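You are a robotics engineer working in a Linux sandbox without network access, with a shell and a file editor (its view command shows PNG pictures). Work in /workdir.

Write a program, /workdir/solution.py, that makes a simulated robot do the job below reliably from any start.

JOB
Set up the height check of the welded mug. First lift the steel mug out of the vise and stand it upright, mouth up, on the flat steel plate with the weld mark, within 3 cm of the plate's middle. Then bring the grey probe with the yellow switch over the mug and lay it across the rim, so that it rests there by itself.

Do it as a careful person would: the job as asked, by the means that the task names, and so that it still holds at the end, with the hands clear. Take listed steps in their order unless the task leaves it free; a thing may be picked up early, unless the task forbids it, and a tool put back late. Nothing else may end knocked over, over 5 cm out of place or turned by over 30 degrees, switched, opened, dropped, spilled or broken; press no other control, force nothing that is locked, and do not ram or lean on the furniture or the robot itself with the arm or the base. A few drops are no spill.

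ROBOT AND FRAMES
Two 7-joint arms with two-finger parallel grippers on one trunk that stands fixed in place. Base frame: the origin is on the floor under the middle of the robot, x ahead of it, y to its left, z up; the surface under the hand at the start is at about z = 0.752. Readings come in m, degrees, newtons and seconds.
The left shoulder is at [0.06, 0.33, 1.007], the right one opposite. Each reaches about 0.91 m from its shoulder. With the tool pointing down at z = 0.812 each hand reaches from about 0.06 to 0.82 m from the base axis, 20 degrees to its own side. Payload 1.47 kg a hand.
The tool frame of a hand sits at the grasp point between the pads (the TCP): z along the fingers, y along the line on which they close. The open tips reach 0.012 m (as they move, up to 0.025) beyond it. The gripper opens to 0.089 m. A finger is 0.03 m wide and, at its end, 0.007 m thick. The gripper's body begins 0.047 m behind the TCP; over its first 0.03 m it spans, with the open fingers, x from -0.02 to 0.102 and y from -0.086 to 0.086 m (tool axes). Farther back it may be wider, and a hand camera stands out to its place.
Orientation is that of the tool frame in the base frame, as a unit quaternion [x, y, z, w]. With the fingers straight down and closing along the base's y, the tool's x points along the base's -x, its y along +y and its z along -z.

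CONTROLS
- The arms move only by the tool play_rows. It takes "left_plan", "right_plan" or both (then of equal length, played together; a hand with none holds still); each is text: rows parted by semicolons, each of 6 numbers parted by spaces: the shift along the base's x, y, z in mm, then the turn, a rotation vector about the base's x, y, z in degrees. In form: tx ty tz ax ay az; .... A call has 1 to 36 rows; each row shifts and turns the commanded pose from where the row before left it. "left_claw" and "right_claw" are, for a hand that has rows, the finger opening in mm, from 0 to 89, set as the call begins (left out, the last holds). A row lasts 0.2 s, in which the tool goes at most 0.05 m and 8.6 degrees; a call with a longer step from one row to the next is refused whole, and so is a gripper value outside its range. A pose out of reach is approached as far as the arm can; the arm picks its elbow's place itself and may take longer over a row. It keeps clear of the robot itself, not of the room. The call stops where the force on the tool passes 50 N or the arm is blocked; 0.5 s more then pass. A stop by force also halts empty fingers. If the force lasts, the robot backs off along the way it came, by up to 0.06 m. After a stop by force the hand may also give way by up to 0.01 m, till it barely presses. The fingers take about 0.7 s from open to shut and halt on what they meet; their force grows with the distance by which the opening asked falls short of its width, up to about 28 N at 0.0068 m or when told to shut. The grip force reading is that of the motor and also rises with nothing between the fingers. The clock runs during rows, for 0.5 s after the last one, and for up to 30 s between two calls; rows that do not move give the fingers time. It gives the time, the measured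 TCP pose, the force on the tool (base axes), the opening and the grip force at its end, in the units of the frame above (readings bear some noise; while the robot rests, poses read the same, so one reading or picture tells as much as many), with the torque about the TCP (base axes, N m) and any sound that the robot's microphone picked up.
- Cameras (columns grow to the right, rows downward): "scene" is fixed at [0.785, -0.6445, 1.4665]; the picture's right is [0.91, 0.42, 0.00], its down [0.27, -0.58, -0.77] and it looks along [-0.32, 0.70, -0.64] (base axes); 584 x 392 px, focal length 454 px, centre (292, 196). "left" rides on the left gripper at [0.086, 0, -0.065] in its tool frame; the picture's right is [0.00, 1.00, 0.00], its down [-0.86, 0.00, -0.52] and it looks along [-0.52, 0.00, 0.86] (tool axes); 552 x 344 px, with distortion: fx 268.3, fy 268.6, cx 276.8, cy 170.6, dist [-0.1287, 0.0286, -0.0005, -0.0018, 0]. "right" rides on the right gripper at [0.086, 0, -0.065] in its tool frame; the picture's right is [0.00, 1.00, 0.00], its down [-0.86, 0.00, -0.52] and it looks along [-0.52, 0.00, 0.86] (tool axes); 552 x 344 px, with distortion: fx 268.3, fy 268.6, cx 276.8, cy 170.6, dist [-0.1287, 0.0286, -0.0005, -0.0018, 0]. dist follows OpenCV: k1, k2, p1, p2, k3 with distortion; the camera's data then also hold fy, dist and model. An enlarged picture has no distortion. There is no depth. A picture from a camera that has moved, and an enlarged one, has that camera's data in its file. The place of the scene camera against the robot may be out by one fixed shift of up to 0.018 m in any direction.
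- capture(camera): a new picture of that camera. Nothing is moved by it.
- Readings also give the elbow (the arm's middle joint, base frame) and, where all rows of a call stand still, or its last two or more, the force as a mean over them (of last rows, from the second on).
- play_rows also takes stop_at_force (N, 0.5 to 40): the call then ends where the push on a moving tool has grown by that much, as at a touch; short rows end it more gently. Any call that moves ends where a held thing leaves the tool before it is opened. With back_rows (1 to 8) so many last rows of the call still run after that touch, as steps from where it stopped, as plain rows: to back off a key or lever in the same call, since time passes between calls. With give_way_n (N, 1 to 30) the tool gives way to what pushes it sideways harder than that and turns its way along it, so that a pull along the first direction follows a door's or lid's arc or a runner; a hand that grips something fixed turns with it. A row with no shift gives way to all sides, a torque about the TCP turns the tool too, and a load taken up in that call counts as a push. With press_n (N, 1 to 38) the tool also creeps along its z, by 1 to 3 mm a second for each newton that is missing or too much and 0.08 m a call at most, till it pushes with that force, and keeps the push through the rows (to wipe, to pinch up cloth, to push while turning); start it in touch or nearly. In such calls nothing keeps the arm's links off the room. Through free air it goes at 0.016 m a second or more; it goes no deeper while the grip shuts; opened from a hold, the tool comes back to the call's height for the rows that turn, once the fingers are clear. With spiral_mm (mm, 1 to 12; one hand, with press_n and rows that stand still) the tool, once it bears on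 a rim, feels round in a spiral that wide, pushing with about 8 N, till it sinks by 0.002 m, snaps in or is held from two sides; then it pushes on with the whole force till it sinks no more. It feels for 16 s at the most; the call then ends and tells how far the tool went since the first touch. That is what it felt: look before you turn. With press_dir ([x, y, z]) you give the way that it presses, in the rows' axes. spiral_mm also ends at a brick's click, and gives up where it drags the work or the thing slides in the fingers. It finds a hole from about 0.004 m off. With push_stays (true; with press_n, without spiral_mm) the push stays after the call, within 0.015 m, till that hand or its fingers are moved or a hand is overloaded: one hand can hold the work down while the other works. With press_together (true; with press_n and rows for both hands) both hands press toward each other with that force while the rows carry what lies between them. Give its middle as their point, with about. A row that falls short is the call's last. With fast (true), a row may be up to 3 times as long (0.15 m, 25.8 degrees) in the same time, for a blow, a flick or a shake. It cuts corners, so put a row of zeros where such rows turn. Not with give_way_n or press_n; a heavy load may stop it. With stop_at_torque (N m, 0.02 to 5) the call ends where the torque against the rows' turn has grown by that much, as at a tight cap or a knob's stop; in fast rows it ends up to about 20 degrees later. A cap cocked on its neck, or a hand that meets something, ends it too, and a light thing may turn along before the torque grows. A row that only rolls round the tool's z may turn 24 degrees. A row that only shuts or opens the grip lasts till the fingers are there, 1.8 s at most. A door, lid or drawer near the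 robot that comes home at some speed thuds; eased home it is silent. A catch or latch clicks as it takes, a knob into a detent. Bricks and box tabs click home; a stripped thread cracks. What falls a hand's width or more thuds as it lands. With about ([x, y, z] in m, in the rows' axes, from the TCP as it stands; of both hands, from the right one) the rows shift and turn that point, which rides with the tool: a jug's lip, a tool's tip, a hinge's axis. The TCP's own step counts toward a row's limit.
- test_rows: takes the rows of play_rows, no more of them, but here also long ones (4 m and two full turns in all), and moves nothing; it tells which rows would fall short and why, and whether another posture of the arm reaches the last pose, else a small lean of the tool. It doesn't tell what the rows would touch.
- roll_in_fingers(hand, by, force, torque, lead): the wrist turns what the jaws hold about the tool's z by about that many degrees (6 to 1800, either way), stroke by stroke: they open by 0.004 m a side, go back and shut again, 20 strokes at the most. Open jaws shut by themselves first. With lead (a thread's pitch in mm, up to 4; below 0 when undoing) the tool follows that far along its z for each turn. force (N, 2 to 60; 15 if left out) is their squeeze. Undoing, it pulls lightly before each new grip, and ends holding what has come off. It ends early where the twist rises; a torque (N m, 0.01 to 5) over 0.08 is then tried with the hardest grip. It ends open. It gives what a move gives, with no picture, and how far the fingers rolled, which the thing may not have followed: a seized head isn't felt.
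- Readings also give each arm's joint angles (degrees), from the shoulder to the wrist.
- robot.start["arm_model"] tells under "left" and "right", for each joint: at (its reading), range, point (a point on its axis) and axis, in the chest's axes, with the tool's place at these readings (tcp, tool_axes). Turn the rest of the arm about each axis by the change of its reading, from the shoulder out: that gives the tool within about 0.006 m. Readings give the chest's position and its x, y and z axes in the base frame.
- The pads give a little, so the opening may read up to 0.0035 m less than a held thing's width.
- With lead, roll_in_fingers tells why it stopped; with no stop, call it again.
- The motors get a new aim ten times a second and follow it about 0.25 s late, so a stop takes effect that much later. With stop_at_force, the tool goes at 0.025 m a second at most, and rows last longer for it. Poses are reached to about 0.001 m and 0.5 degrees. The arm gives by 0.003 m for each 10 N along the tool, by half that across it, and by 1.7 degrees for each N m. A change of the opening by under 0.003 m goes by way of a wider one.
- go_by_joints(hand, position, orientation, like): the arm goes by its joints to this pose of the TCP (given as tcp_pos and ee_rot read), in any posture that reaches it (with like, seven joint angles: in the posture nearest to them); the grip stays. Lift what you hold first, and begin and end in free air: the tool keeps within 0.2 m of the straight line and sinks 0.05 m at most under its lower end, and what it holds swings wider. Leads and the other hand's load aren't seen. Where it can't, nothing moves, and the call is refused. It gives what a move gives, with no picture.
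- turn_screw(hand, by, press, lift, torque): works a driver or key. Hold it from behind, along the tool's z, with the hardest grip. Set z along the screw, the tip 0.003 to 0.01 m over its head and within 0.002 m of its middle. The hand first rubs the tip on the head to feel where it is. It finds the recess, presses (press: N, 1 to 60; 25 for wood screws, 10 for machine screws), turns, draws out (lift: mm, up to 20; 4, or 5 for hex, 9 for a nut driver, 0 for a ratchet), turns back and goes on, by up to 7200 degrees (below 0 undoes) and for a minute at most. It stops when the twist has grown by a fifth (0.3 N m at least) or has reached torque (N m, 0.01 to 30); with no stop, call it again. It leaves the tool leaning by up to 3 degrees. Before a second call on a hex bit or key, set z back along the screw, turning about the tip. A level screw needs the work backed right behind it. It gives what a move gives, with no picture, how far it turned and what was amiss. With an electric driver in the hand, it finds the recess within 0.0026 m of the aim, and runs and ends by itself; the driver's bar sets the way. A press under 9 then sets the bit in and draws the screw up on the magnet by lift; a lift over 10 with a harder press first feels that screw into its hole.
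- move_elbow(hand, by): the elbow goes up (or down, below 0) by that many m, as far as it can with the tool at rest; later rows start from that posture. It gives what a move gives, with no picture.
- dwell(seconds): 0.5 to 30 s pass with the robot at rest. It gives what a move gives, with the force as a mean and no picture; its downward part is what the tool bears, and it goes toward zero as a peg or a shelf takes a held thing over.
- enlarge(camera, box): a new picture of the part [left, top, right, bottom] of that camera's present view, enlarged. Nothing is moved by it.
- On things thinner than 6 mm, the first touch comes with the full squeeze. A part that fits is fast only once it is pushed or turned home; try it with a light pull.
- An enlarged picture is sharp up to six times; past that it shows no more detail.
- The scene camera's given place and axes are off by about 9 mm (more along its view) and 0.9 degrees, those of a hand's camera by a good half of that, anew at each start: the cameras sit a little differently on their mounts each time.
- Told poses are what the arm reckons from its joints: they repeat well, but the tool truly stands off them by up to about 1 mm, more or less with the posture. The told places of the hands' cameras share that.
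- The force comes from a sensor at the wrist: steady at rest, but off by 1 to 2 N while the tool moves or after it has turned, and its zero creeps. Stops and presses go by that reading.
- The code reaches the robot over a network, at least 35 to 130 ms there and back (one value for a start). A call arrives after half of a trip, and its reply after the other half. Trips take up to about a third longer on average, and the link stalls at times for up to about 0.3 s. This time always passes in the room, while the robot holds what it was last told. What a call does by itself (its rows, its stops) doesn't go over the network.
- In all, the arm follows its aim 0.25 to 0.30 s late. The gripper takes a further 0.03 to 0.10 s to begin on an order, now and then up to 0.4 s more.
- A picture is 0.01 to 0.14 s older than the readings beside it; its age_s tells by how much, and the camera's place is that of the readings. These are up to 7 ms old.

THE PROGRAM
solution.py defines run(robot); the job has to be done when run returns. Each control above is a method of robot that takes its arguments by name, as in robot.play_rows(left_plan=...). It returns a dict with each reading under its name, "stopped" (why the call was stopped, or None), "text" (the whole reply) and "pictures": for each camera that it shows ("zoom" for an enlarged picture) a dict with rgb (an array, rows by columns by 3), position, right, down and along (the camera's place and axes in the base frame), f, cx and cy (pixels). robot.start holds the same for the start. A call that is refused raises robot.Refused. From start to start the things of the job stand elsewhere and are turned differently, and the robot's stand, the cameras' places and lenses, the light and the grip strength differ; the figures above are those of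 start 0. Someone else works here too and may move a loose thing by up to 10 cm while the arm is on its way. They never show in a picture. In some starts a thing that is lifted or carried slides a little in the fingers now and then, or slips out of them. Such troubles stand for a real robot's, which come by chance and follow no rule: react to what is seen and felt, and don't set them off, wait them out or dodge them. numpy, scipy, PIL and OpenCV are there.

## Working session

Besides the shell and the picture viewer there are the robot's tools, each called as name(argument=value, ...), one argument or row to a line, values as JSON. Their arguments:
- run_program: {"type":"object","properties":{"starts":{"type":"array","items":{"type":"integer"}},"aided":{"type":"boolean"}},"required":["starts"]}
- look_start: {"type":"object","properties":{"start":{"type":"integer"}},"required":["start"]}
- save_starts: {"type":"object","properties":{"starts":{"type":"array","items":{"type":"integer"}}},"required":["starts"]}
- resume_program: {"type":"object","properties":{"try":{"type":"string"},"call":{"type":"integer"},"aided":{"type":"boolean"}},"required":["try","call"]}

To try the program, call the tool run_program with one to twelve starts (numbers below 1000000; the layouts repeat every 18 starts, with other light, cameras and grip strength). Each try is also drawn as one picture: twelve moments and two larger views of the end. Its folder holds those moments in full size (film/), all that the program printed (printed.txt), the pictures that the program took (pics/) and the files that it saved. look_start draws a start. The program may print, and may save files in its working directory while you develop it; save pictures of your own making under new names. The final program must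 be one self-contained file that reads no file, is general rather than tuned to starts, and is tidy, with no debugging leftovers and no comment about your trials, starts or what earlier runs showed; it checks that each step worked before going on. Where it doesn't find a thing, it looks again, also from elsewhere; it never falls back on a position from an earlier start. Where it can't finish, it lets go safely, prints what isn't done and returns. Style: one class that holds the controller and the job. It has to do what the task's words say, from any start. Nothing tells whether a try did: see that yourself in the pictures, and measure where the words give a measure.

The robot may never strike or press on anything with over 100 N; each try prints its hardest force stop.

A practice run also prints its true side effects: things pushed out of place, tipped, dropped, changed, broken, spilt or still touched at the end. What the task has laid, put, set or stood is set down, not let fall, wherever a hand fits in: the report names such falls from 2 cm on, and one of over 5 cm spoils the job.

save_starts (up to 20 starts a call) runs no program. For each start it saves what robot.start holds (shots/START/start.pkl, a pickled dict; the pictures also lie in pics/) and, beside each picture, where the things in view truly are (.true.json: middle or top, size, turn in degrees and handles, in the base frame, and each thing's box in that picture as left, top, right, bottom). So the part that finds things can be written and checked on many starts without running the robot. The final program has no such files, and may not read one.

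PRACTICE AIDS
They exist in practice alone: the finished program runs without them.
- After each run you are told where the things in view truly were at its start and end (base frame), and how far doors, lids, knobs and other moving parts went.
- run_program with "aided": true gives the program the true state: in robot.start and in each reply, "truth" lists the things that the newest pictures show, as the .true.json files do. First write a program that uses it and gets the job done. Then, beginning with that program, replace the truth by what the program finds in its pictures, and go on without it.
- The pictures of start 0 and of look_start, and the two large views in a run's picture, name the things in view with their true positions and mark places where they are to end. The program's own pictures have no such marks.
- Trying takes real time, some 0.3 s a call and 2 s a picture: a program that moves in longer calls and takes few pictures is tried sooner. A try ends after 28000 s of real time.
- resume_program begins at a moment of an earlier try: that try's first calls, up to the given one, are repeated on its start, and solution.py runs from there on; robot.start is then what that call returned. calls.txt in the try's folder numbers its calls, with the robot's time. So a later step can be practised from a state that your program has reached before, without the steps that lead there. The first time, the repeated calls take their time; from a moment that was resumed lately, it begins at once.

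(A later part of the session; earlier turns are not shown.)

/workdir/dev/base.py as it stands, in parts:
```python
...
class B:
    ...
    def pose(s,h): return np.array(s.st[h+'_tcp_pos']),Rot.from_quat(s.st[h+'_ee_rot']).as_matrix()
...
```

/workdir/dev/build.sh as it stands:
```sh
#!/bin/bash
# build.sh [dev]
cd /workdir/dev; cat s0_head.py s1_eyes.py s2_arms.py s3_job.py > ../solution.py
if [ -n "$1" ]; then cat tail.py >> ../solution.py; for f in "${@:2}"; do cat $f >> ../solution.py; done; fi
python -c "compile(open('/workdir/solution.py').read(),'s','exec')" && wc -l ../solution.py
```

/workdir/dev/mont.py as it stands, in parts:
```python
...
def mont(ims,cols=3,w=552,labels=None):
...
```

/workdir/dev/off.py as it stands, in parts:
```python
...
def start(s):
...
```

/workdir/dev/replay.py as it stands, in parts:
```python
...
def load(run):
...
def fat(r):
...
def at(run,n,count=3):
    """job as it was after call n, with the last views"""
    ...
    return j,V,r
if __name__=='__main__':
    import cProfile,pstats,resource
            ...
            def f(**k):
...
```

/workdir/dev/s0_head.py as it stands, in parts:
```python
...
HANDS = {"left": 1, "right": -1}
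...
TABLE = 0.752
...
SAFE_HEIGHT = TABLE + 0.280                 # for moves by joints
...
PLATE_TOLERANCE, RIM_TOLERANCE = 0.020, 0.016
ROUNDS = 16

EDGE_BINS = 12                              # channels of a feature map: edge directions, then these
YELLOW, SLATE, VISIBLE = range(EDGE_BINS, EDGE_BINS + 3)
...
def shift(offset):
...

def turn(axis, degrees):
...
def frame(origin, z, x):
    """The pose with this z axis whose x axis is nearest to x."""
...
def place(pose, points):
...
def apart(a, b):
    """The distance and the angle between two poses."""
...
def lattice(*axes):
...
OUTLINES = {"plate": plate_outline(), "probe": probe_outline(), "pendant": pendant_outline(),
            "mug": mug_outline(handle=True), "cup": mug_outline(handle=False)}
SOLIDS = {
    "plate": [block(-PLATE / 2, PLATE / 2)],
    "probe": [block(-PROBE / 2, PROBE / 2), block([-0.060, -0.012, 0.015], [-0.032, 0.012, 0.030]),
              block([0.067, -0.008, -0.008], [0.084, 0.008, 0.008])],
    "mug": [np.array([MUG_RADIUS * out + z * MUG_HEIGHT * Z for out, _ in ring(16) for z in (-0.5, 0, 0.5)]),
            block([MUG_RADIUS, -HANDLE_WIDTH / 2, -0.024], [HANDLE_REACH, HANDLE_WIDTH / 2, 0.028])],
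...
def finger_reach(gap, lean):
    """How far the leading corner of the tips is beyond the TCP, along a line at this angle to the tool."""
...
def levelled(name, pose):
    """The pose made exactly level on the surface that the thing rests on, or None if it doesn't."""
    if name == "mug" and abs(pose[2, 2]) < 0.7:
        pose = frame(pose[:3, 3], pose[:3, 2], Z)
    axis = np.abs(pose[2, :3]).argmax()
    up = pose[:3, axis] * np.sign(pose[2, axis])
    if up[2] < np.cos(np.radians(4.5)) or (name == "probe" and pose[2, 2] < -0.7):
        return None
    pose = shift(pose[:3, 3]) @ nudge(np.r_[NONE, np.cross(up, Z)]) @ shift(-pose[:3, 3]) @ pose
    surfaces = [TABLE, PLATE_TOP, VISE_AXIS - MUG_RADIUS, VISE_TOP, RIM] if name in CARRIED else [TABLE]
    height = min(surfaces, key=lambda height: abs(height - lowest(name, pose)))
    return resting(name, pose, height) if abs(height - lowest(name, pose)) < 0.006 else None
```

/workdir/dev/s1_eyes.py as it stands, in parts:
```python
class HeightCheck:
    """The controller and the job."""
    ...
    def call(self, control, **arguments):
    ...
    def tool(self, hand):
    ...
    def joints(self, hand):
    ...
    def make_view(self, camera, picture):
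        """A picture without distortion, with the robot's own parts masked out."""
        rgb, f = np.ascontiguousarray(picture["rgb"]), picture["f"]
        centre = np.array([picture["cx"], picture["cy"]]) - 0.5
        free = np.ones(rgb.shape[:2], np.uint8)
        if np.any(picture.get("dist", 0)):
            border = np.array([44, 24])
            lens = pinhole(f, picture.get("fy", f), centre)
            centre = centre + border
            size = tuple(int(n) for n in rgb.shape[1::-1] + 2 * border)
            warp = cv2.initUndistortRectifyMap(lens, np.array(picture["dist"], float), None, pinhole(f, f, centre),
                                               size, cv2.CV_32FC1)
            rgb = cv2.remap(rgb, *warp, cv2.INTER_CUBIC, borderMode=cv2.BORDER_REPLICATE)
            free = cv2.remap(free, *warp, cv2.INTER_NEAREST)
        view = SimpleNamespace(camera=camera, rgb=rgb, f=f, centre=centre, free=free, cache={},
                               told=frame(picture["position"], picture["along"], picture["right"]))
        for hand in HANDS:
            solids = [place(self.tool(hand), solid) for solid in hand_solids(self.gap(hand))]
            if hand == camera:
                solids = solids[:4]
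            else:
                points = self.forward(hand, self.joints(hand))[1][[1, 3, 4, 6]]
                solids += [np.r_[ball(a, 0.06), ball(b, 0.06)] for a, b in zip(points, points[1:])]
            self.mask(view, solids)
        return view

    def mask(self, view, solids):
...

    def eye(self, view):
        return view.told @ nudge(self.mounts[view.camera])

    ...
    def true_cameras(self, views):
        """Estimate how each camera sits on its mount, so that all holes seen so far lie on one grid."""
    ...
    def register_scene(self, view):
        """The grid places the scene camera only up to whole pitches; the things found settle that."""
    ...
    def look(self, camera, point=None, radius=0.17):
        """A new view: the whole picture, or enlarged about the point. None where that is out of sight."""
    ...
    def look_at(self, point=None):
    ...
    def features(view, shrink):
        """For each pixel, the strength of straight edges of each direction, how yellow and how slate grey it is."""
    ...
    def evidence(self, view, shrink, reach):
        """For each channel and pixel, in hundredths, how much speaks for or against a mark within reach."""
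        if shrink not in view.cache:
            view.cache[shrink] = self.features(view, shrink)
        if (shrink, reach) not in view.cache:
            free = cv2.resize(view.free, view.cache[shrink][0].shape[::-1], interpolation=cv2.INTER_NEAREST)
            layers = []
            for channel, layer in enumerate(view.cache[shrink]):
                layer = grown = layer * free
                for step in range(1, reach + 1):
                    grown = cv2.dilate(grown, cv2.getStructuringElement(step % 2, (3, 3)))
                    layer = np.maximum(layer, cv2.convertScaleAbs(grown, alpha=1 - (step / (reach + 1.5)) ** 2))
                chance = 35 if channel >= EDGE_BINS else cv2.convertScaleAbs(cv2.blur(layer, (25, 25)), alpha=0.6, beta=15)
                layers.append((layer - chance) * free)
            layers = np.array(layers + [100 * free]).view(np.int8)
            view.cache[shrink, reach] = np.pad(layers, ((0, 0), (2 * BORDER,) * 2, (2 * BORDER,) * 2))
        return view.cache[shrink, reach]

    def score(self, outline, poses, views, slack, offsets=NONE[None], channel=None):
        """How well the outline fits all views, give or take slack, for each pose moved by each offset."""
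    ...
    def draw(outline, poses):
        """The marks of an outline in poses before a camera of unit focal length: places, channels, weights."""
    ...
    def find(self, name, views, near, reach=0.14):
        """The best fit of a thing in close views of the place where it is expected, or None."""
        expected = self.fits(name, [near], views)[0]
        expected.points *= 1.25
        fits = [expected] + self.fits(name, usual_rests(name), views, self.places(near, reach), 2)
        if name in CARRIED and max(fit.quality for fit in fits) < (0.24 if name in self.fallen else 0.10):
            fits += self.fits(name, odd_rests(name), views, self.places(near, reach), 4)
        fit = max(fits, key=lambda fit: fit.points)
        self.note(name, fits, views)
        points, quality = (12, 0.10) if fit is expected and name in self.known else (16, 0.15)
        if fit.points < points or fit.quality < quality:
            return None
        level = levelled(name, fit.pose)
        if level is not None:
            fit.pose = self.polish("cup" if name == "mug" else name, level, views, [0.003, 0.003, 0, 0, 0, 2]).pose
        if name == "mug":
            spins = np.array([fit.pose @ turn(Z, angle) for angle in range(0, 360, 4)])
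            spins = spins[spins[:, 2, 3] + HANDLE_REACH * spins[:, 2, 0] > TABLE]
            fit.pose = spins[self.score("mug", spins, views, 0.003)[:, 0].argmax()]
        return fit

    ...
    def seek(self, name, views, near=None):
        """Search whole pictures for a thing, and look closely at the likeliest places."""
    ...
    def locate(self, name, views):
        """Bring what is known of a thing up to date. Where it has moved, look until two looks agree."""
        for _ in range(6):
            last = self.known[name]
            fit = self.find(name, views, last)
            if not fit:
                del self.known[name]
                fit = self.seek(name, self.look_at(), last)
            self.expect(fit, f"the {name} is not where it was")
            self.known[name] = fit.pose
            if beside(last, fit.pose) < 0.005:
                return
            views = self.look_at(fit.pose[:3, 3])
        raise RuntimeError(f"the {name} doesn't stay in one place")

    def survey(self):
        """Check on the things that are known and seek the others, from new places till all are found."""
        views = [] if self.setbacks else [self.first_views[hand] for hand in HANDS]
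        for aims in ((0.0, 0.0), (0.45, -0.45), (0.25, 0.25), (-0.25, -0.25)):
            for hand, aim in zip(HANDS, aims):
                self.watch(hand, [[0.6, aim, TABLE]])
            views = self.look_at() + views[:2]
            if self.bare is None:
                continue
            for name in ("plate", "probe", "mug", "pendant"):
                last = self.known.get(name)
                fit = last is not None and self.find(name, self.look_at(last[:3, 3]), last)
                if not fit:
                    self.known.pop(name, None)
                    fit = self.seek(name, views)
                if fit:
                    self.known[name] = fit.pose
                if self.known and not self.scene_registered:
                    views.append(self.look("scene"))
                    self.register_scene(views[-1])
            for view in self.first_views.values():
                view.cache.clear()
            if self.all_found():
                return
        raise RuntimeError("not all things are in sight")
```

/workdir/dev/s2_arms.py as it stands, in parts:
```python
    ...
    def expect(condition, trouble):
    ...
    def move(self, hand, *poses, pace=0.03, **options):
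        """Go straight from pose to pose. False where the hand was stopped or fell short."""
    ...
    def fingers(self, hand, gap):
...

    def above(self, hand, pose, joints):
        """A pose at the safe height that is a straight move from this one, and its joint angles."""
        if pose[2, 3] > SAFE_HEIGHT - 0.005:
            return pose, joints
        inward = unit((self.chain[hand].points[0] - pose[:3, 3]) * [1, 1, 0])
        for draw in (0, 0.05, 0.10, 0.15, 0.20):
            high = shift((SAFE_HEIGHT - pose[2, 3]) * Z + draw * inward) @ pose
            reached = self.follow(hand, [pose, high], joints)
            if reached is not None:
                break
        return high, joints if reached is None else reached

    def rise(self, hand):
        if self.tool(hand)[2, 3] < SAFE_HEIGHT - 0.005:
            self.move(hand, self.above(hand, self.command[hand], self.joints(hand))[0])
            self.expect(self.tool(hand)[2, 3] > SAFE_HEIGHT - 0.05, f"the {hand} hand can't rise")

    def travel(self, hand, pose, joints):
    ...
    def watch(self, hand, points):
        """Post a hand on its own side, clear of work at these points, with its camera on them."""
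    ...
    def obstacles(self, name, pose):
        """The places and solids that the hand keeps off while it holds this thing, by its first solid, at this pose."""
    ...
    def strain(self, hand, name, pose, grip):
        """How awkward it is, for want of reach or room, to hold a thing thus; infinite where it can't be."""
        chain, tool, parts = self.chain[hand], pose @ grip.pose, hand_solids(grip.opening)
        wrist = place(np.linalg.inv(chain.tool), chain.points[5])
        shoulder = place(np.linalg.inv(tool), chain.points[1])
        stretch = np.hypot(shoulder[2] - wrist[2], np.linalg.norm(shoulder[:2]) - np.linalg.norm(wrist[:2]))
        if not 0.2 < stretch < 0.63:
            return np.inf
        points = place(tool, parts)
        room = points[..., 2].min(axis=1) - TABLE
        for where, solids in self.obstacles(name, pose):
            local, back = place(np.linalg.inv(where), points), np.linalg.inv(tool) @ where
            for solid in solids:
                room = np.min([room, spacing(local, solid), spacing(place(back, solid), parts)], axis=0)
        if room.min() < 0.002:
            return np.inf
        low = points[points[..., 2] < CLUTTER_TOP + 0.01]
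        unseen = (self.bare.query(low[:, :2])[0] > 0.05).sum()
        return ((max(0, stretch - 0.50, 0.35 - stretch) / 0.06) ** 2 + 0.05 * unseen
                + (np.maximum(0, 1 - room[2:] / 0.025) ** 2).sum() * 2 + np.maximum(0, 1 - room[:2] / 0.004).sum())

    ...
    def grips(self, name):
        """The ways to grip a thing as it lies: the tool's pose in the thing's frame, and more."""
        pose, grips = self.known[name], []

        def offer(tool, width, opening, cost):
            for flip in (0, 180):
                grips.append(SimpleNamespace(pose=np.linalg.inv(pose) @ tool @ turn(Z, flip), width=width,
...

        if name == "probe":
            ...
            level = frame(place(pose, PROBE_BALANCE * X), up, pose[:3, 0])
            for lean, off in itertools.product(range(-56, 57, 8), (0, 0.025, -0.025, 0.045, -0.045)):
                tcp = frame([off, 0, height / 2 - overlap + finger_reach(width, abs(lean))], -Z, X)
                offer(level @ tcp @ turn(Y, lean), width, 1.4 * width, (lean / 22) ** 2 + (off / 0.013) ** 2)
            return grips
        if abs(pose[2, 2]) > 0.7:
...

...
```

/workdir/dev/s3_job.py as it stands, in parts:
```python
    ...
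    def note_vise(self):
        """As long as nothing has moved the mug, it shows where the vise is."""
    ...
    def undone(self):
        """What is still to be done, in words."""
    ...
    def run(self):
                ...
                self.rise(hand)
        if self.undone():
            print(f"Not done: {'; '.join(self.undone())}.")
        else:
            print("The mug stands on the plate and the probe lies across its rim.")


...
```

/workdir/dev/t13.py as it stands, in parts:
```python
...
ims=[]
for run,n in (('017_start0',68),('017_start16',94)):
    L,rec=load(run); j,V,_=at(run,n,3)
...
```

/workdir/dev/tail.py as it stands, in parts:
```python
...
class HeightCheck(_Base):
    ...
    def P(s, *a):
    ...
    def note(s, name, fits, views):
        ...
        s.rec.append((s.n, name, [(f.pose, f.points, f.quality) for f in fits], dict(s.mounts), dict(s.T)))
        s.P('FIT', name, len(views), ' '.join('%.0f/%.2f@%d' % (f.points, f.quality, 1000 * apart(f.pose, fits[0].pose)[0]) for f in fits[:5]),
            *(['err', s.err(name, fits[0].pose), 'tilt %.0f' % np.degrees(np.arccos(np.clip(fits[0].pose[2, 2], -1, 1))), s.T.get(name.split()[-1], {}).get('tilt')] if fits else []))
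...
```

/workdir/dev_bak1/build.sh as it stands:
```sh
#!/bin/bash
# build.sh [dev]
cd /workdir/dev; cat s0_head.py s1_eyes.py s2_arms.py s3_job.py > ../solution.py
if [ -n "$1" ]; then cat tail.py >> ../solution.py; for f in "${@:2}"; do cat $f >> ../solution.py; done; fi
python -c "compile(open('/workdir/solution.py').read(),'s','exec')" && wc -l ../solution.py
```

```bash
cd /workdir/dev && python - <<'E'
def rep(old,new):
    global s
    assert s.count(old)==1,(s.count(old),old)
    s=s.replace(old,new)
s=open('s0_head.py').read()
rep('''    if up[2] < np.cos(np.radians(4.5)) or (name == "probe" and pose[2, 2] < -0.7):
        return None
''','''    if np.abs(SOLIDS[name][0] @ (pose[2, :3] - up @ pose[:3, :3])).max() > 0.0055 or (name == "probe" and pose[2, 2] < -0.7):
        return None
''')
rep('''    if np.abs(SOLIDS[name][0] @ (pose[2, :3] - up @ pose[:3, :3])).max() > 0.0055 or (name == "probe" and pose[2, 2] < -0.7):
        return None
''','''    askew = np.abs(SOLIDS[name][0] @ pose[:3, :3].T @ (Z - up))
    if np.any(askew.max() > LEVEL_WITHIN[name]) or (name == "probe" and pose[2, 2] < -0.7):
        return None
''')
rep('''    askew = np.abs(SOLIDS[name][0] @ pose[:3, :3].T @ (Z - up))
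    if np.any(askew.max() > LEVEL_WITHIN[name]) or (name == "probe" and pose[2, 2] < -0.7):
        return None
''','''    askew = np.ptp(SOLIDS[name][0], axis=0) * (pose[:3, :3].T @ (Z - up))
    if np.abs(askew).max() > 0.009 or (name == "probe" and pose[2, 2] < -0.7):
        return None
''')
open('s0_head.py','w').write(s)

s=open('s1_eyes.py').read()
rep("free=free, cache={},","free=free, features={}, evidence={},")
rep('''        if shrink not in view.cache:
            view.cache[shrink] = self.features(view, shrink)
        if (shrink, reach) not in view.cache:
            free = cv2.resize(view.free, view.cache[shrink][0].shape[::-1], interpolation=cv2.INTER_NEAREST)
            layers = []
            for channel, layer in enumerate(view.cache[shrink]):
''','''        if shrink not in view.features:
            view.features[shrink] = self.features(view, shrink)
        if (shrink, reach) not in view.evidence:
            free = cv2.resize(view.free, view.features[shrink][0].shape[::-1], interpolation=cv2.INTER_NEAREST)
            layers = []
            for channel, layer in enumerate(view.features[shrink]):
''')
rep("view.cache[shrink, reach] = np.pad","view.evidence[shrink, reach] = np.pad")
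rep("return view.cache[shrink, reach]","return view.evidence[shrink, reach]")
rep('''    def eye(self, view):''','''    def screened(self, view, name, pose):
        """The view with those known things masked out that stand between the camera and a thing at this pose."""
        view = SimpleNamespace(**{**vars(view), "free": view.free.copy(), "evidence": {}})
        for where, solids in self.obstacles(name, None):
            eye, spot = place(np.linalg.inv(where), np.array([self.eye(view)[:3, 3], pose[:3, 3]]))
            for solid in solids:
                nearest = np.clip(spot, solid.min(axis=0), solid.max(axis=0))
                if (eye - nearest) @ (spot - nearest) < 0:
                    self.mask(view, [place(where, solid)])
        return view

    def eye(self, view):''')
rep('''        expected = self.fits(name, [near], views)[0]
''','''        views = [self.screened(view, name, near) for view in views]
        expected = self.fits(name, [near], views)[0]
''')
rep('''        points, quality = (12, 0.10) if fit is expected and name in self.known else (16, 0.15)
''','''        trusted = fit is expected and near is self.known.get(name) and name not in self.fallen
        points, quality = (12, 0.10) if trusted else (LEAST_POINTS[name], 0.15)
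''')
rep('''            fit = self.find(name, views, last)
            if not fit:
                del self.known[name]
                fit = self.seek(name, self.look_at(), last)
''','''            fit = self.find(name, views, last) or self.seek(name, self.look_at(), last)
''')
a=s.index("    def survey(self):")
s=s[:a]+'''    def vantages(self):
        """Take the hands' cameras from one place to the next; after a setback, first just above where they are."""
        if self.setbacks:
            for hand in HANDS:
                self.rise(hand)
            yield
        for aims in ((0.0, 0.0), (0.45, -0.45), (0.25, 0.25), (-0.25, -0.25)):
            for hand, aim in zip(HANDS, aims):
                self.watch(hand, [[0.6, aim, TABLE]])
            yield

    def survey(self):
        """Check on the things that are known and seek the others, from new places till all are found."""
        views = [] if self.setbacks else [self.first_views[hand] for hand in HANDS]
        missing = ["plate", "probe", "mug"] + ["pendant"] * ("pendant" not in self.known)
        for _ in self.vantages():
            views = self.look_at() + views[:2]
            for name in missing.copy() if self.bare else []:
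                last = self.known.get(name)
                fit = last is not None and self.find(name, self.look_at(last[:3, 3]), last)
                fit = fit or self.seek(name, views, last)
                if fit:
                    self.known[name] = fit.pose
                    missing.remove(name)
                if fit and not self.scene_registered:
                    views.append(self.look("scene"))
                    self.register_scene(views[-1])
            for view in views:
                view.features.clear()
                view.evidence.clear()
            if missing in ([], ["pendant"]):
                return
        self.known = {name: pose for name, pose in self.known.items() if name not in missing}
        raise RuntimeError(f"the {missing[0]} is not in sight")

'''
open('s1_eyes.py','w').write(s)
s=open('s0_head.py').read()
rep("ROUNDS = 16\n",'ROUNDS = 16\nLEAST_POINTS = {"plate": 16, "probe": 32, "mug": 20, "pendant": 30}    # for a fit in a new place\n')
open('s0_head.py','w').write(s)

s=open('s2_arms.py').read()
rep('''    def above(self, hand, pose, joints):
''','''    def above(self, hand, pose, joints, draws=(0, 0.05, 0.10, 0.15, 0.20)):
''')
rep("        for draw in (0, 0.05, 0.10, 0.15, 0.20):\n","        for draw in draws:\n")
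rep('''        if self.tool(hand)[2, 3] < SAFE_HEIGHT - 0.005:
            self.move(hand, self.above(hand, self.command[hand], self.joints(hand))[0])
            self.expect(self.tool(hand)[2, 3] > SAFE_HEIGHT - 0.05, f"the {hand} hand can't rise")
''','''        """Go up to the safe height; where that falls short, draw in toward the shoulder on the way."""
        if self.tool(hand)[2, 3] < SAFE_HEIGHT - 0.005:
            if not self.move(hand, self.above(hand, self.command[hand], self.joints(hand))[0]):
                self.move(hand, self.above(hand, self.command[hand], self.joints(hand), [0.15])[0])
            self.expect(self.tool(hand)[2, 3] > SAFE_HEIGHT - 0.05, f"the {hand} hand can't rise")
''')
rep("        if not 0.2 < stretch < 0.63:\n","        if not 0.2 < stretch < 0.63 or -HANDS[hand] * tool[1, 3] > 0.8 * tool[0, 3]:\n")
rep('''            for lean, off in itertools.product(range(-56, 57, 8), (0, 0.025, -0.025, 0.045, -0.045)):
                tcp = frame([off, 0, height / 2 - overlap + finger_reach(width, abs(lean))], -Z, X)
                offer(level @ tcp @ turn(Y, lean), width, 1.4 * width, (lean / 22) ** 2 + (off / 0.013) ** 2)
''','''            for lean, off, higher in lattice(range(-56, 57, 8), (0, 0.025, -0.025, 0.045, -0.045), (0, 0.007)):
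                tcp = frame([off, 0, height / 2 - overlap + higher + finger_reach(width, abs(lean))], -Z, X)
                cost = (lean / 22) ** 2 + (off / 0.013) ** 2 + higher / 0.003
                offer(level @ tcp @ turn(Y, lean), width, 1.4 * width, cost)
''')
open('s2_arms.py','w').write(s)
s=open('s3_job.py').read()
rep('''        if self.undone():
            print(f"Not done: {'; '.join(self.undone())}.")
''','''        if unsure or self.undone():
            print(f"Not done: {'; '.join(self.undone()) or 'the last check'}.")
''')
open('s3_job.py','w').write(s)
E
cat > t14.py <<'E'
# re-run find at logged moments, known poses from the log's last accepted fits
from replay import *
class J(HeightCheck):
    def note(s,name,fits,views):
        fits=sorted(fits,key=lambda f:-f.points); s.txt=' '.join('%.0f/%.2f@%d'%(f.points,f.quality,1000*apart(f.pose,fits[0].pose)[0]) for f in fits[:4])
def redo(run,n,name,count=3,fallen=False):
    L,rec=load(run); j,V,r=at(run,n,count); j.__class__=J
    j0=HeightCheck(SimpleNamespace(Refused=OSError,start=fat(L[0][2]))); j0.true_cameras(list(j0.first_views.values())); j.bare=j0.bare
    T0={}
    for q in rec[:12]: T0.update(q[4])
    for q in rec:
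        if q[0]<=n and not q[1].startswith('seek') and q[2][0][2]>0.14:
            j.known[q[1].split()[-1]]=q[2][0][0]
            if q[1]=='mug' and j.vise is None: j.note_vise()
    near=[q for q in rec if q[0]==n and q[1]==name][0][2][0][0]
    if fallen: j.fallen.add(name)
    t=time.time(); f=j.find(name,V,near); old=[q for q in rec if q[0]==n and q[1]==name][0][2][0]
    print(run,n,name,len(V),'old %.0f/%.2f'%old[1:],'new',j.txt,'ok' if f else 'REJ','%.1fs'%(time.time()-t),f and np.degrees(np.arccos(np.clip(f.pose[2,2],-1,1))).round(),flush=True)
if __name__=='__main__':
    for a in [('017_start2',82,'mug'),('017_start2',87,'mug'),('017_start2',92,'mug'),('017_start2',92,'probe'),('017_start2',115,'mug'),('017_start2',53,'plate'),('017_start2',109,'plate'),
          ('017_start0',68,'probe'),('017_start16',94,'probe'),('017_start7',91,'probe'),('017_start7',92,'probe',1),('017_start7',130,'probe',2),('017_start7',105,'probe',2)]:
        redo(*a)
E
python t14.py
```

```text
017_start2 82 mug 3 old 30/0.18 new 29/0.29@0 23/0.29@0 7/0.07@34 6/0.06@28 ok 0.7s 0.0
017_start2 87 mug 3 old 20/0.13 new 21/0.26@0 16/0.24@1 8/0.09@36 7/0.09@51 ok 0.6s 0.0
017_start2 92 mug 3 old 19/0.10 new 27/0.28@0 22/0.28@0 7/0.09@61 6/0.06@27 ok 0.6s 0.0
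017_start2 92 probe 3 old 136/0.34 new 138/0.34@0 7/0.03@169 6/0.03@180 2/0.01@152 ok 1.3s 0.0
017_start2 115 mug 3 old 24/0.11 new 30/0.26@0 24/0.26@0 8/0.08@93 7/0.07@48 ok 0.6s 0.0
017_start2 53 plate 3 old 34/0.20 new 38/0.32@0 30/0.32@0 13/0.12@28 ok 0.4s 0.0
017_start2 109 plate 3 old 44/0.22 new 44/0.23@0 35/0.22@0 13/0.08@28 ok 0.3s 0.0
017_start0 68 probe 3 old 127/0.33 new 126/0.34@0 102/0.34@0 35/0.13@16 31/0.22@1 ok 1.3s 0.0
017_start16 94 probe 3 old 120/0.32 new 120/0.32@0 96/0.32@0 45/0.17@18 37/0.15@14 ok 1.3s 0.0
017_start7 91 probe 3 old 20/0.09 new 40/0.21@0 31/0.21@0 25/0.15@5 22/0.11@1 ok 1.3s 168.0
017_start7 92 probe 1 old 26/0.31 new 26/0.31@0 22/0.28@11 22/0.27@6 22/0.31@52 ok 0.4s 90.0
017_start7 130 probe 2 old 29/0.16 new 30/0.16@0 11/0.08@75 10/0.09@96 9/0.08@153 ok 0.6s 169.0
017_start7 105 probe 2 old 21/0.18 new 21/0.18@0 10/0.09@83 10/0.09@77 10/0.13@47 ok 0.9s 93.0
```

```bash
cd /workdir/dev && cat > t15.py <<'E'
from replay import *
full=OUTLINES['probe']; OUTLINES['s']=full[full[:,14]==SLATE]; OUTLINES['e']=full[full[:,14]<0]; OUTLINES['y']=full[full[:,14]==YELLOW]
ims=[]
for run,n,c in (('017_start7',91,3),('017_start7',92,1),('017_start7',130,2),('017_start7',105,2),('017_start7',145,3)):
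    L,rec=load(run); j,V,r=at(run,n,c); P=[q for q in rec if q[0]==n and q[1]=='probe'][0][2][0][0]
    print(n,[(v.camera,[round(float(j.score(o,P[None],[v],0.0012)[0,0])) for o in 'esy']) for v in V])
    if n in(92,130,105):
      for v in V:
        im=draw(j,v,[('probe',P,(0,255,0))]); f=j.features(v,1)[SLATE]; im[...,2]=np.maximum(im[...,2],(f*1.6).astype(np.uint8)); ims.append(im)
cv2.imwrite('/tmp/m.png',mont(ims,w=450))
E
python t15.py
```

```text
91 [('scene', [7, -1, 0]), ('left', [8, 12, 0]), ('right', [5, -4, -6])]
92 [('left', [5, 18, 0])]
130 [('scene', [3, 16, 0]), ('left', [0, -7, 12])]
105 [('left', [3, 18, 0]), ('right', [-1, -3, 0])]
145 [('scene', [5, 8, 0]), ('left', [0, -1, 0]), ('right', [3, -1, 0])]
```

View /tmp/m.png

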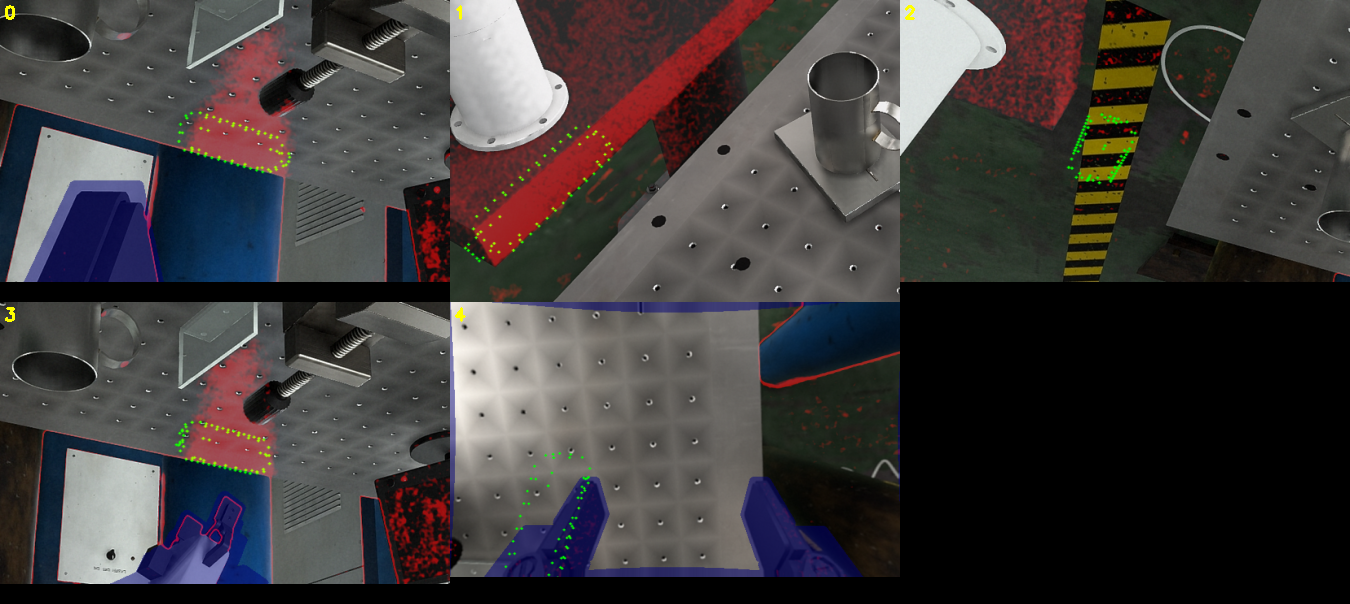

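```bash
cd /workdir/dev && python - <<'E'
def rep(old,new):
    global s
    assert s.count(old)==1,(s.count(old),old)
    s=s.replace(old,new)
s=open('s1_eyes.py').read()
rep('''        expected.points *= 1.25
''','')
rep('''        fit = max(fits, key=lambda fit: fit.points)
''','''        fit = max(fits, key=lambda fit: fit.points * (1.25 if fit is expected else 1))
''')
rep("(12, 0.10) if trusted","(10, 0.12) if trusted")
rep('''["plate", "probe", "mug"] + ["pendant"] * ("pendant" not in self.known)''','''["plate", "probe", "mug", "pendant"]''')
open('s1_eyes.py','w').write(s)
s=open('s0_head.py').read()
rep('"probe": 32, "mug": 20, "pendant": 30','"probe": 30, "mug": 18, "pendant": 30')
open('s0_head.py','w').write(s)
E
cat > dropp.py <<'E'


_B3 = HeightCheck
class HeightCheck(_B3):
    """dev only: tilts the hand and opens the fingers once on the probe's way"""
    def bear(s, *poses, **k):
        if s.load.name == 'probe' and len(poses) == 9 and not hasattr(s, 'dropped'):
            s.dropped = True
            r = np.random.default_rng(int(s.robot.start['pictures']['scene']['rgb'].astype(int).sum()) % 100000 + 1)
            n = int(r.choice([0, 0, 0, 0, 1, 2, 4, 8])); h = s.load.hand
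            s.move(h, *poses[:n + 1]); c = s.command[h]; o = shift(c[:3, 3]); a = s.known['probe'][:3, 0]
            roll, pitch, yaw = r.choice([-1, 1]) * r.uniform(25, 55), r.uniform(-10, 25), r.uniform(-40, 40)
            s.move(h, o @ turn(Z, yaw) @ turn(a, roll) @ np.linalg.inv(o) @ c @ turn(Y, pitch)); s.P('DROP', n, roll, pitch, yaw); print('DROP', n, round(roll))
            s.call('play_rows', **{h + '_plan': '0 0 0 0 0 0', h + '_claw': 60})
            s.move(h, shift(0.02 * Z) @ s.command[h]); s.move(h, shift(0.02 * Z) @ c); s.fingers(h, 0)
            poses = [s.command[h]]
        return _B3.bear(s, *poses, **k)
E
./build.sh dev dropp.py
```

```text
1328 ../solution.py
```

run_program(
  starts=[0,2,4,5,6,7,10,16],
  aided=true,
)

```text
start 0: the program ran to its end; ended at 180 s after 168 calls; force stops 0; side effects: none; picture: runs/018_start0/film.png
truly, at the start (base frame, m): steel mug middle [0.786, -0.089, 0.856], turned 90.0 degrees; weld test plate middle [0.474, -0.21, 0.758], turned 41.0 degrees; laser height probe middle [0.746, 0.07, 0.767], turned 0.0 degrees; clear spatter guard middle [0.722, -0.319, 0.787], turned -96.0 degrees
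truly, at the end (base frame, m): steel mug middle [0.492, -0.216, 0.819], turned -14.0 degrees; weld test plate middle [0.474, -0.21, 0.758], turned 41.0 degrees; laser height probe middle [0.474, -0.211, 0.889], turned 76.0 degrees; probe switch middle [0.461, -0.265, 0.867], turned to 0.1 degrees (shut 0.0, open 60.0); clear spatter guard middle [0.722, -0.319, 0.787], turned -96.0 degrees; vise jaw middle [0.795, -0.155, 0.822], slid to 0.0 (shut -0.07, open 0.036); vise screw middle [0.795, -0.333, 0.821], turned to 0.0 degrees (shut 0.0, open 360.0); machine vise middle [0.795, -0.149, 0.798], turned -90.0 degrees
truly, parts that move: vise jaw slides from -70 (shut) to 36 (open) mm: 0 at the start, 0 to 0 on the way, 0 at the end; probe switch turns from 0 (shut) to 60 (open) degrees: 0 at the start, 0 to 0.1 on the way, 0.1 at the end; vise screw turns from 0 (shut) to 360 (open) degrees: 0 at the start, 0 to 0 on the way, 0 at the end; pendant stop button slides from 0 (shut) to 6 (open) mm: 0 at the start, 0 to 0 on the way, 0 at the end; pendant enabling button slides from 0 (shut) to 3 (open) mm: -0 at the start, -0 to -0 on the way, -0 at the end; RUN key slides from 0 (shut) to 2 (open) mm: -0 at the start, -0 to -0 on the way, -0 at the end; pendant mode switch turns from 0 (shut) to 60 (open) degrees: 0 at the start, 0 to 0 on the way, 0 at the end; SPEED key slides from 0 (shut) to 2 (open) mm: -0 at the start, -0 to -0 on the way, -0 at the end
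DROP 2 25
Setback: the probe slipped out of the fingers.
Setback: the fingers met something on the way to the probe.
The mug stands on the plate and the probe lies across its rim.

start 2: the program ran to its end; ended at 161 s after 134 calls; force stops 0; side effects: none; picture: runs/018_start2/film.png
truly, at the start (base frame, m): steel mug middle [0.786, -0.089, 0.856], turned 90.0 degrees; weld test plate middle [0.516, 0.005, 0.758], turned 57.0 degrees; laser height probe middle [0.746, 0.07, 0.767], turned 0.0 degrees
truly, at the end (base frame, m): steel mug middle [0.53, -0.007, 0.819], turned -44.0 degrees; weld test plate middle [0.516, 0.005, 0.758], turned 57.0 degrees; laser height probe middle [0.514, 0.01, 0.894], turned 89.0 degrees; probe switch middle [0.535, -0.047, 0.894], turned to 0.0 degrees (shut 0.0, open 60.0); vise jaw middle [0.795, -0.155, 0.822], slid to 0.0 (shut -0.07, open 0.036); machine vise middle [0.795, -0.149, 0.798], turned -90.0 degrees; clear spatter guard middle [0.722, -0.319, 0.787], turned -96.0 degrees; vise screw middle [0.795, -0.333, 0.821], turned to 0.0 degrees (shut 0.0, open 360.0)
truly, parts that move: vise jaw slides from -70 (shut) to 36 (open) mm: 0 at the start, 0 to 0 on the way, 0 at the end; probe switch turns from 0 (shut) to 60 (open) degrees: 0 at the start, 0 to 0 on the way, 0 at the end; vise screw turns from 0 (shut) to 360 (open) degrees: 0 at the start, 0 to 0 on the way, 0 at the end; pendant stop button slides from 0 (shut) to 6 (open) mm: 0 at the start, 0 to 0 on the way, 0 at the end; pendant enabling button slides from 0 (shut) to 3 (open) mm: -0 at the start, -0 to -0 on the way, -0 at the end; RUN key slides from 0 (shut) to 2 (open) mm: -0 at the start, -0 to -0 on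 the way, -0 at the end; pendant mode switch turns from 0 (shut) to 60 (open) degrees: 0 at the start, 0 to 0 on the way, 0 at the end; SPEED key slides from 0 (shut) to 2 (open) mm: -0 at the start, -0 to -0 on the way, -0 at the end
DROP 0 47
Setback: the probe slipped out of the fingers.
The mug stands on the plate and the probe lies across its rim.

start 4: the program ran to its end; ended at 194 s after 302 calls; force stops 0; side effects: probe on the floor; picture: runs/018_start4/film.png
truly, at the start (base frame, m): steel mug middle [0.786, -0.089, 0.856], turned 90.0 degrees; weld test plate middle [0.482, 0.003, 0.758], turned 13.0 degrees; laser height probe middle [0.745, 0.07, 0.767], turned 0.0 degrees
truly, at the end (base frame, m): steel mug middle [0.499, -0.005, 0.819], turned -27.0 degrees; weld test plate middle [0.482, 0.003, 0.758], turned 13.0 degrees
truly, parts that move: vise jaw slides from -70 (shut) to 36 (open) mm: 0 at the start, 0 to 0 on the way, 0 at the end; probe switch turns from 0 (shut) to 60 (open) degrees: 0 at the start, 0 to 0 on the way, 0 at the end; vise screw turns from 0 (shut) to 360 (open) degrees: 0 at the start, 0 to 0 on the way, 0 at the end; pendant stop button slides from 0 (shut) to 6 (open) mm: 0 at the start, 0 to 0 on the way, 0 at the end; pendant enabling button slides from 0 (shut) to 3 (open) mm: -0 at the start, -0 to -0 on the way, -0 at the end; RUN key slides from 0 (shut) to 2 (open) mm: -0 at the start, -0 to -0 on the way, -0 at the end; pendant mode switch turns from 0 (shut) to 60 (open) degrees: 0 at the start, 0 to 0 on the way, 0 at the end; SPEED key slides from 0 (shut) to 2 (open) mm: -0 at the start, -0 to -0 on the way, -0 at the end
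DROP 8 -48
Setback: the probe slipped out of the fingers.
Setback: no way was found to take the next step.
Setback: no way was found to take the next step.
Setback: no way was found to take the next step.
Setback: no way was found to take the next step.
Setback: no way was found to take the next step.
Setback: no way was found to take the next step.
Setback: no way was found to take the next step.
Setback: no way was found to take the next step.
Setback: no way was found to take the next step.
Setback: no way was found to take the next step.
Setback: no way was found to take the next step.
Setback: no way was found to take the next step.
Setback: no way was found to take the next step.
Setback: no way was found to take the next step.
Not done: lay the probe across its rim.

start 5: the program ran to its end; ended at 141 s after 132 calls; force stops 0; side effects: none; picture: runs/018_start5/film.png
truly, at the start (base frame, m): steel mug middle [0.654, 0.528, 0.856], turned 135.0 degrees; weld test plate middle [0.479, 0.247, 0.758], turned -45.0 degrees; laser height probe middle [0.513, 0.612, 0.767], turned 45.0 degrees; probe switch middle [0.474, 0.573, 0.789], turned to 0.0 degrees (shut 0.0, open 60.0); pendant stop button middle [0.452, 0.765, 0.836], slid to 0.0 (shut 0.0, open 0.006); pendant enabling button middle [0.396, 0.742, 0.796], slid to -0.0 (shut 0.0, open 0.003); vise jaw middle [0.707, 0.488, 0.822], slid to 0.0 (shut -0.07, open 0.036); RUN key middle [0.321, 0.794, 0.812], slid to -0.0 (shut 0.0, open 0.002); HOLD key middle [0.293, 0.797, 0.812], slid to -0.0 (shut 0.0, open 0.002); machine vise middle [0.703, 0.492, 0.798], turned -45.0 degrees; GAS key middle [0.265, 0.801, 0.812], slid to -0.0 (shut 0.0, open 0.002); SPEED key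 middle [0.325, 0.822, 0.812], slid to -0.0 (shut 0.0, open 0.002); REC key middle [0.297, 0.826, 0.812], slid to -0.0 (shut 0.0, open 0.002); CLEAR key middle [0.236, 0.804, 0.812], slid to -0.0 (shut 0.0, open 0.002); DEL key middle [0.268, 0.829, 0.812], slid to -0.0 (shut 0.0, open 0.002)
truly, at the end (base frame, m): steel mug middle [0.484, 0.264, 0.819], turned 74.0 degrees; weld test plate middle [0.479, 0.247, 0.758], turned -45.0 degrees; laser height probe middle [0.479, 0.245, 0.889], turned 121.0 degrees; probe switch middle [0.507, 0.197, 0.867], turned to 0.1 degrees (shut 0.0, open 60.0); clear spatter guard middle [0.771, 0.32, 0.787], turned -51.0 degrees; vise jaw middle [0.707, 0.488, 0.822], slid to 0.0 (shut -0.07, open 0.036); machine vise middle [0.703, 0.492, 0.798], turned -45.0 degrees; vise screw middle [0.833, 0.362, 0.821], turned to 0.0 degrees (shut 0.0, open 360.0)
truly, parts that move: probe switch turns from 0 (shut) to 60 (open) degrees: 0 at the start, 0 to 0.2 on the way, 0.1 at the end; pendant stop button slides from 0 (shut) to 6 (open) mm: 0 at the start, 0 to 0 on the way, 0 at the end; pendant enabling button slides from 0 (shut) to 3 (open) mm: -0 at the start, -0 to -0 on the way, -0 at the end; vise jaw slides from -70 (shut) to 36 (open) mm: 0 at the start, 0 to 0 on the way, 0 at the end; RUN key slides from 0 (shut) to 2 (open) mm: -0 at the start, -0 to -0 on the way, -0 at the end; HOLD key slides from 0 (shut) to 2 (open) mm: -0 at the start, -0 to -0 on the way, -0 at the end; GAS key slides from 0 (shut) to 2 (open) mm: -0 at the start, -0 to -0 on the way, -0 at the end; SPEED key slides from 0 (shut) to 2 (open) mm: -0 at the start, -0 to -0 on the way, -0 at the end
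DROP 1 -51
Setback: the probe slipped out of the fingers.
The mug stands on the plate and the probe lies across its rim.

start 6: the program ran to its end; ended at 1559 s after 948 calls; force stops 0; side effects: probe on the floor; picture: runs/018_start6/film.png
truly, at the start (base frame, m): steel mug middle [0.786, -0.139, 0.856], turned 90.0 degrees; weld test plate middle [0.47, -0.276, 0.758], turned -103.0 degrees; laser height probe middle [0.746, 0.02, 0.767], turned 0.0 degrees; probe switch middle [0.69, 0.02, 0.789], turned to 0.0 degrees (shut 0.0, open 60.0)
truly, at the end (base frame, m): steel mug middle [0.489, -0.308, 0.819], turned 47.0 degrees; weld test plate middle [0.47, -0.276, 0.758], turned -103.0 degrees
truly, parts that move: probe switch turns from 0 (shut) to 60 (open) degrees: 0 at the start, 0 to 0 on the way, 0 at the end; vise jaw slides from -70 (shut) to 36 (open) mm: 0 at the start, 0 to 0 on the way, 0 at the end; vise screw turns from 0 (shut) to 360 (open) degrees: 0 at the start, 0 to 0 on the way, 0 at the end; pendant stop button slides from 0 (shut) to 6 (open) mm: 0 at the start, 0 to 0 on the way, 0 at the end; pendant enabling button slides from 0 (shut) to 3 (open) mm: -0 at the start, -0 to -0 on the way, -0 at the end; RUN key slides from 0 (shut) to 2 (open) mm: -0 at the start, -0 to -0 on the way, -0 at the end; pendant mode switch turns from 0 (shut) to 60 (open) degrees: 0 at the start, 0 to 0 on the way, 0 at the end; SPEED key slides from 0 (shut) to 2 (open) mm: -0 at the start, -0 to -0 on the way, -0 at the end
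Setback: the probe slipped out of the fingers.
DROP 8 -50
Setback: the probe slipped out of the fingers.
Setback: the probe is not in sight.
Setback: the probe is not in sight.
Setback: the probe is not in sight.
Setback: the probe is not in sight.
Setback: the probe is not in sight.
Setback: the probe is not in sight.
Setback: the probe is not in sight.
Setback: the probe is not in sight.
Setback: the probe is not in sight.
Setback: the probe is not in sight.
Setback: the probe is not in sight.
Setback: the probe is not in sight.
Setback: the probe is not in sight.
Not done: stand the mug on the plate; lay the probe across its rim.

start 7: the program ran to its end; ended at 157 s after 137 calls; force stops 0; side effects: none; picture: runs/018_start7/film.png
truly, at the start (base frame, m): steel mug middle [0.686, 0.011, 0.856], turned 90.0 degrees; weld test plate middle [0.45, -0.216, 0.758], turned 155.0 degrees; laser height probe middle [0.646, 0.17, 0.767], turned 0.0 degrees; probe switch middle [0.59, 0.17, 0.789], turned to 0.0 degrees (shut 0.0, open 60.0); clear spatter guard middle [0.622, -0.219, 0.787], turned -96.0 degrees
truly, at the end (base frame, m): steel mug middle [0.472, -0.217, 0.819], turned 3.0 degrees; weld test plate middle [0.45, -0.216, 0.758], turned 155.0 degrees; laser height probe middle [0.452, -0.219, 0.889], turned -59.0 degrees; probe switch middle [0.424, -0.172, 0.911], turned to 0.0 degrees (shut 0.0, open 60.0); clear spatter guard middle [0.622, -0.219, 0.787], turned -96.0 degrees; vise screw middle [0.695, -0.233, 0.821], turned to -0.0 degrees (shut 0.0, open 360.0); vise jaw middle [0.695, -0.055, 0.822], slid to -0.0 (shut -0.07, open 0.036); machine vise middle [0.695, -0.049, 0.798], turned -90.0 degrees
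truly, parts that move: probe switch turns from 0 (shut) to 60 (open) degrees: 0 at the start, 0 to 0 on the way, 0 at the end; vise jaw slides from -70 (shut) to 36 (open) mm: 0 at the start, 0 to 0 on the way, -0 at the end; vise screw turns from 0 (shut) to 360 (open) degrees: 0 at the start, 0 to 0 on the way, -0 at the end; pendant stop button slides from 0 (shut) to 6 (open) mm: 0 at the start, 0 to 0 on the way, 0 at the end; pendant enabling button slides from 0 (shut) to 3 (open) mm: -0 at the start, -0 to -0 on the way, -0 at the end; RUN key slides from 0 (shut) to 2 (open) mm: -0 at the start, -0 to -0 on the way, -0 at the end; pendant mode switch turns from 0 (shut) to 60 (open) degrees: 0 at the start, 0 to 0 on the way, 0 at the end; SPEED key slides from 0 (shut) to 2 (open) mm: -0 at the start, -0 to -0 on the way, -0 at the end
DROP 0 -36
Setback: the probe slipped out of the fingers.
The mug stands on the plate and the probe lies across its rim.

start 10: the program ran to its end; ended at 223 s after 215 calls; force stops 0; side effects: none; picture: runs/018_start10/film.png
truly, at the start (base frame, m): steel mug middle [0.786, -0.089, 0.856], turned 90.0 degrees; weld test plate middle [0.477, 0.077, 0.758], turned -54.0 degrees; laser height probe middle [0.746, 0.07, 0.767], turned 0.0 degrees; clear spatter guard middle [0.722, -0.319, 0.787], turned -96.0 degrees
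truly, at the end (base frame, m): steel mug middle [0.493, 0.064, 0.819], turned -45.0 degrees; weld test plate middle [0.477, 0.077, 0.758], turned -54.0 degrees; laser height probe middle [0.48, 0.079, 0.889], turned -105.0 degrees; pendant enabling button middle [0.755, 0.245, 0.796], slid to -0.0 (shut 0.0, open 0.003); HOLD key middle [0.721, 0.356, 0.812], slid to -0.0 (shut 0.0, open 0.002); RUN key middle [0.738, 0.334, 0.812], slid to -0.0 (shut 0.0, open 0.002); GAS key middle [0.703, 0.379, 0.812], slid to -0.0 (shut 0.0, open 0.002); CLEAR key middle [0.686, 0.401, 0.812], slid to -0.0 (shut 0.0, open 0.002); pendant stop button middle [0.81, 0.221, 0.836], slid to 0.0 (shut 0.0, open 0.006); REC key middle [0.744, 0.374, 0.812], slid to -0.0 (shut 0.0, open 0.002); SPEED key middle [0.761, 0.352, 0.812], slid to -0.0 (shut 0.0, open 0.002); DEL key middle [0.726, 0.397, 0.812], slid to -0.0 (shut 0.0, open 0.002); HOME key middle [0.709, 0.419, 0.812], slid to -0.0 (shut 0.0, open 0.002); X plus key middle [0.767, 0.392, 0.812], slid to -0.0 (shut 0.0, open 0.002); RESET key middle [0.784, 0.37, 0.812], slid to -0.0 (shut 0.0, open 0.002); Y plus key middle [0.749, 0.414, 0.812], slid to -0.0 (shut 0.0, open 0.002)
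truly, parts that move: vise jaw slides from -70 (shut) to 36 (open) mm: 0 at the start, 0 to 0 on the way, 0 at the end; probe switch turns from 0 (shut) to 60 (open) degrees: 0 at the start, 0 to 0.4 on the way, 0.2 at the end; vise screw turns from 0 (shut) to 360 (open) degrees: 0 at the start, 0 to 0 on the way, 0 at the end; pendant stop button slides from 0 (shut) to 6 (open) mm: 0 at the start, 0 to 0 on the way, 0 at the end; pendant enabling button slides from 0 (shut) to 3 (open) mm: -0 at the start, -0 to -0 on the way, -0 at the end; RUN key slides from 0 (shut) to 2 (open) mm: -0 at the start, -0 to -0 on the way, -0 at the end; pendant mode switch turns from 0 (shut) to 60 (open) degrees: 0 at the start, 0 to 0 on the way, 0 at the end; SPEED key slides from 0 (shut) to 2 (open) mm: -0 at the start, -0 to -0 on the way, -0 at the end
DROP 0 -38
Setback: the probe slipped out of the fingers.
Setback: no way was found to carry the probe to its place.
Setback: no way was found to carry the probe to its place.
The mug stands on the plate and the probe lies across its rim.

start 16: the program ran to its end; ended at 161 s after 136 calls; force stops 0; side effects: none; picture: runs/018_start16/film.png
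truly, at the start (base frame, m): steel mug middle [0.786, -0.039, 0.856], turned 90.0 degrees; weld test plate middle [0.598, -0.136, 0.758], turned -109.0 degrees; laser height probe middle [0.746, 0.12, 0.767], turned 0.0 degrees; probe switch middle [0.69, 0.12, 0.789], turned to 0.0 degrees (shut 0.0, open 60.0); pendant enabling button middle [0.755, 0.295, 0.796], slid to -0.0 (shut 0.0, open 0.003)
truly, at the end (base frame, m): steel mug middle [0.604, -0.153, 0.819], turned -74.0 degrees; weld test plate middle [0.598, -0.136, 0.758], turned -109.0 degrees; laser height probe middle [0.601, -0.135, 0.889], turned -16.0 degrees; probe switch middle [0.547, -0.12, 0.867], turned to 0.0 degrees (shut 0.0, open 60.0); vise jaw middle [0.795, -0.105, 0.822], slid to 0.0 (shut -0.07, open 0.036); clear spatter guard middle [0.722, -0.269, 0.787], turned -96.0 degrees; machine vise middle [0.795, -0.099, 0.798], turned -90.0 degrees; vise screw middle [0.795, -0.283, 0.821], turned to 0.0 degrees (shut 0.0, open 360.0)
truly, parts that move: probe switch turns from 0 (shut) to 60 (open) degrees: 0 at the start, 0 to 0.1 on the way, 0 at the end; pendant enabling button slides from 0 (shut) to 3 (open) mm: -0 at the start, -0 to -0 on the way, -0 at the end; vise jaw slides from -70 (shut) to 36 (open) mm: 0 at the start, 0 to 0 on the way, 0 at the end; vise screw turns from 0 (shut) to 360 (open) degrees: 0 at the start, 0 to 0 on the way, 0 at the end; pendant stop button slides from 0 (shut) to 6 (open) mm: 0 at the start, 0 to 0 on the way, 0 at the end; RUN key slides from 0 (shut) to 2 (open) mm: -0 at the start, -0 to -0 on the way, -0 at the end; pendant mode switch turns from 0 (shut) to 60 (open) degrees: 0 at the start, 0 to 0 on the way, 0 at the end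; SPEED key slides from 0 (shut) to 2 (open) mm: -0 at the start, -0 to -0 on the way, -0 at the end
DROP 0 -43
Setback: the probe slipped out of the fingers.
The mug stands on the plate and the probe lies across its rim.
```

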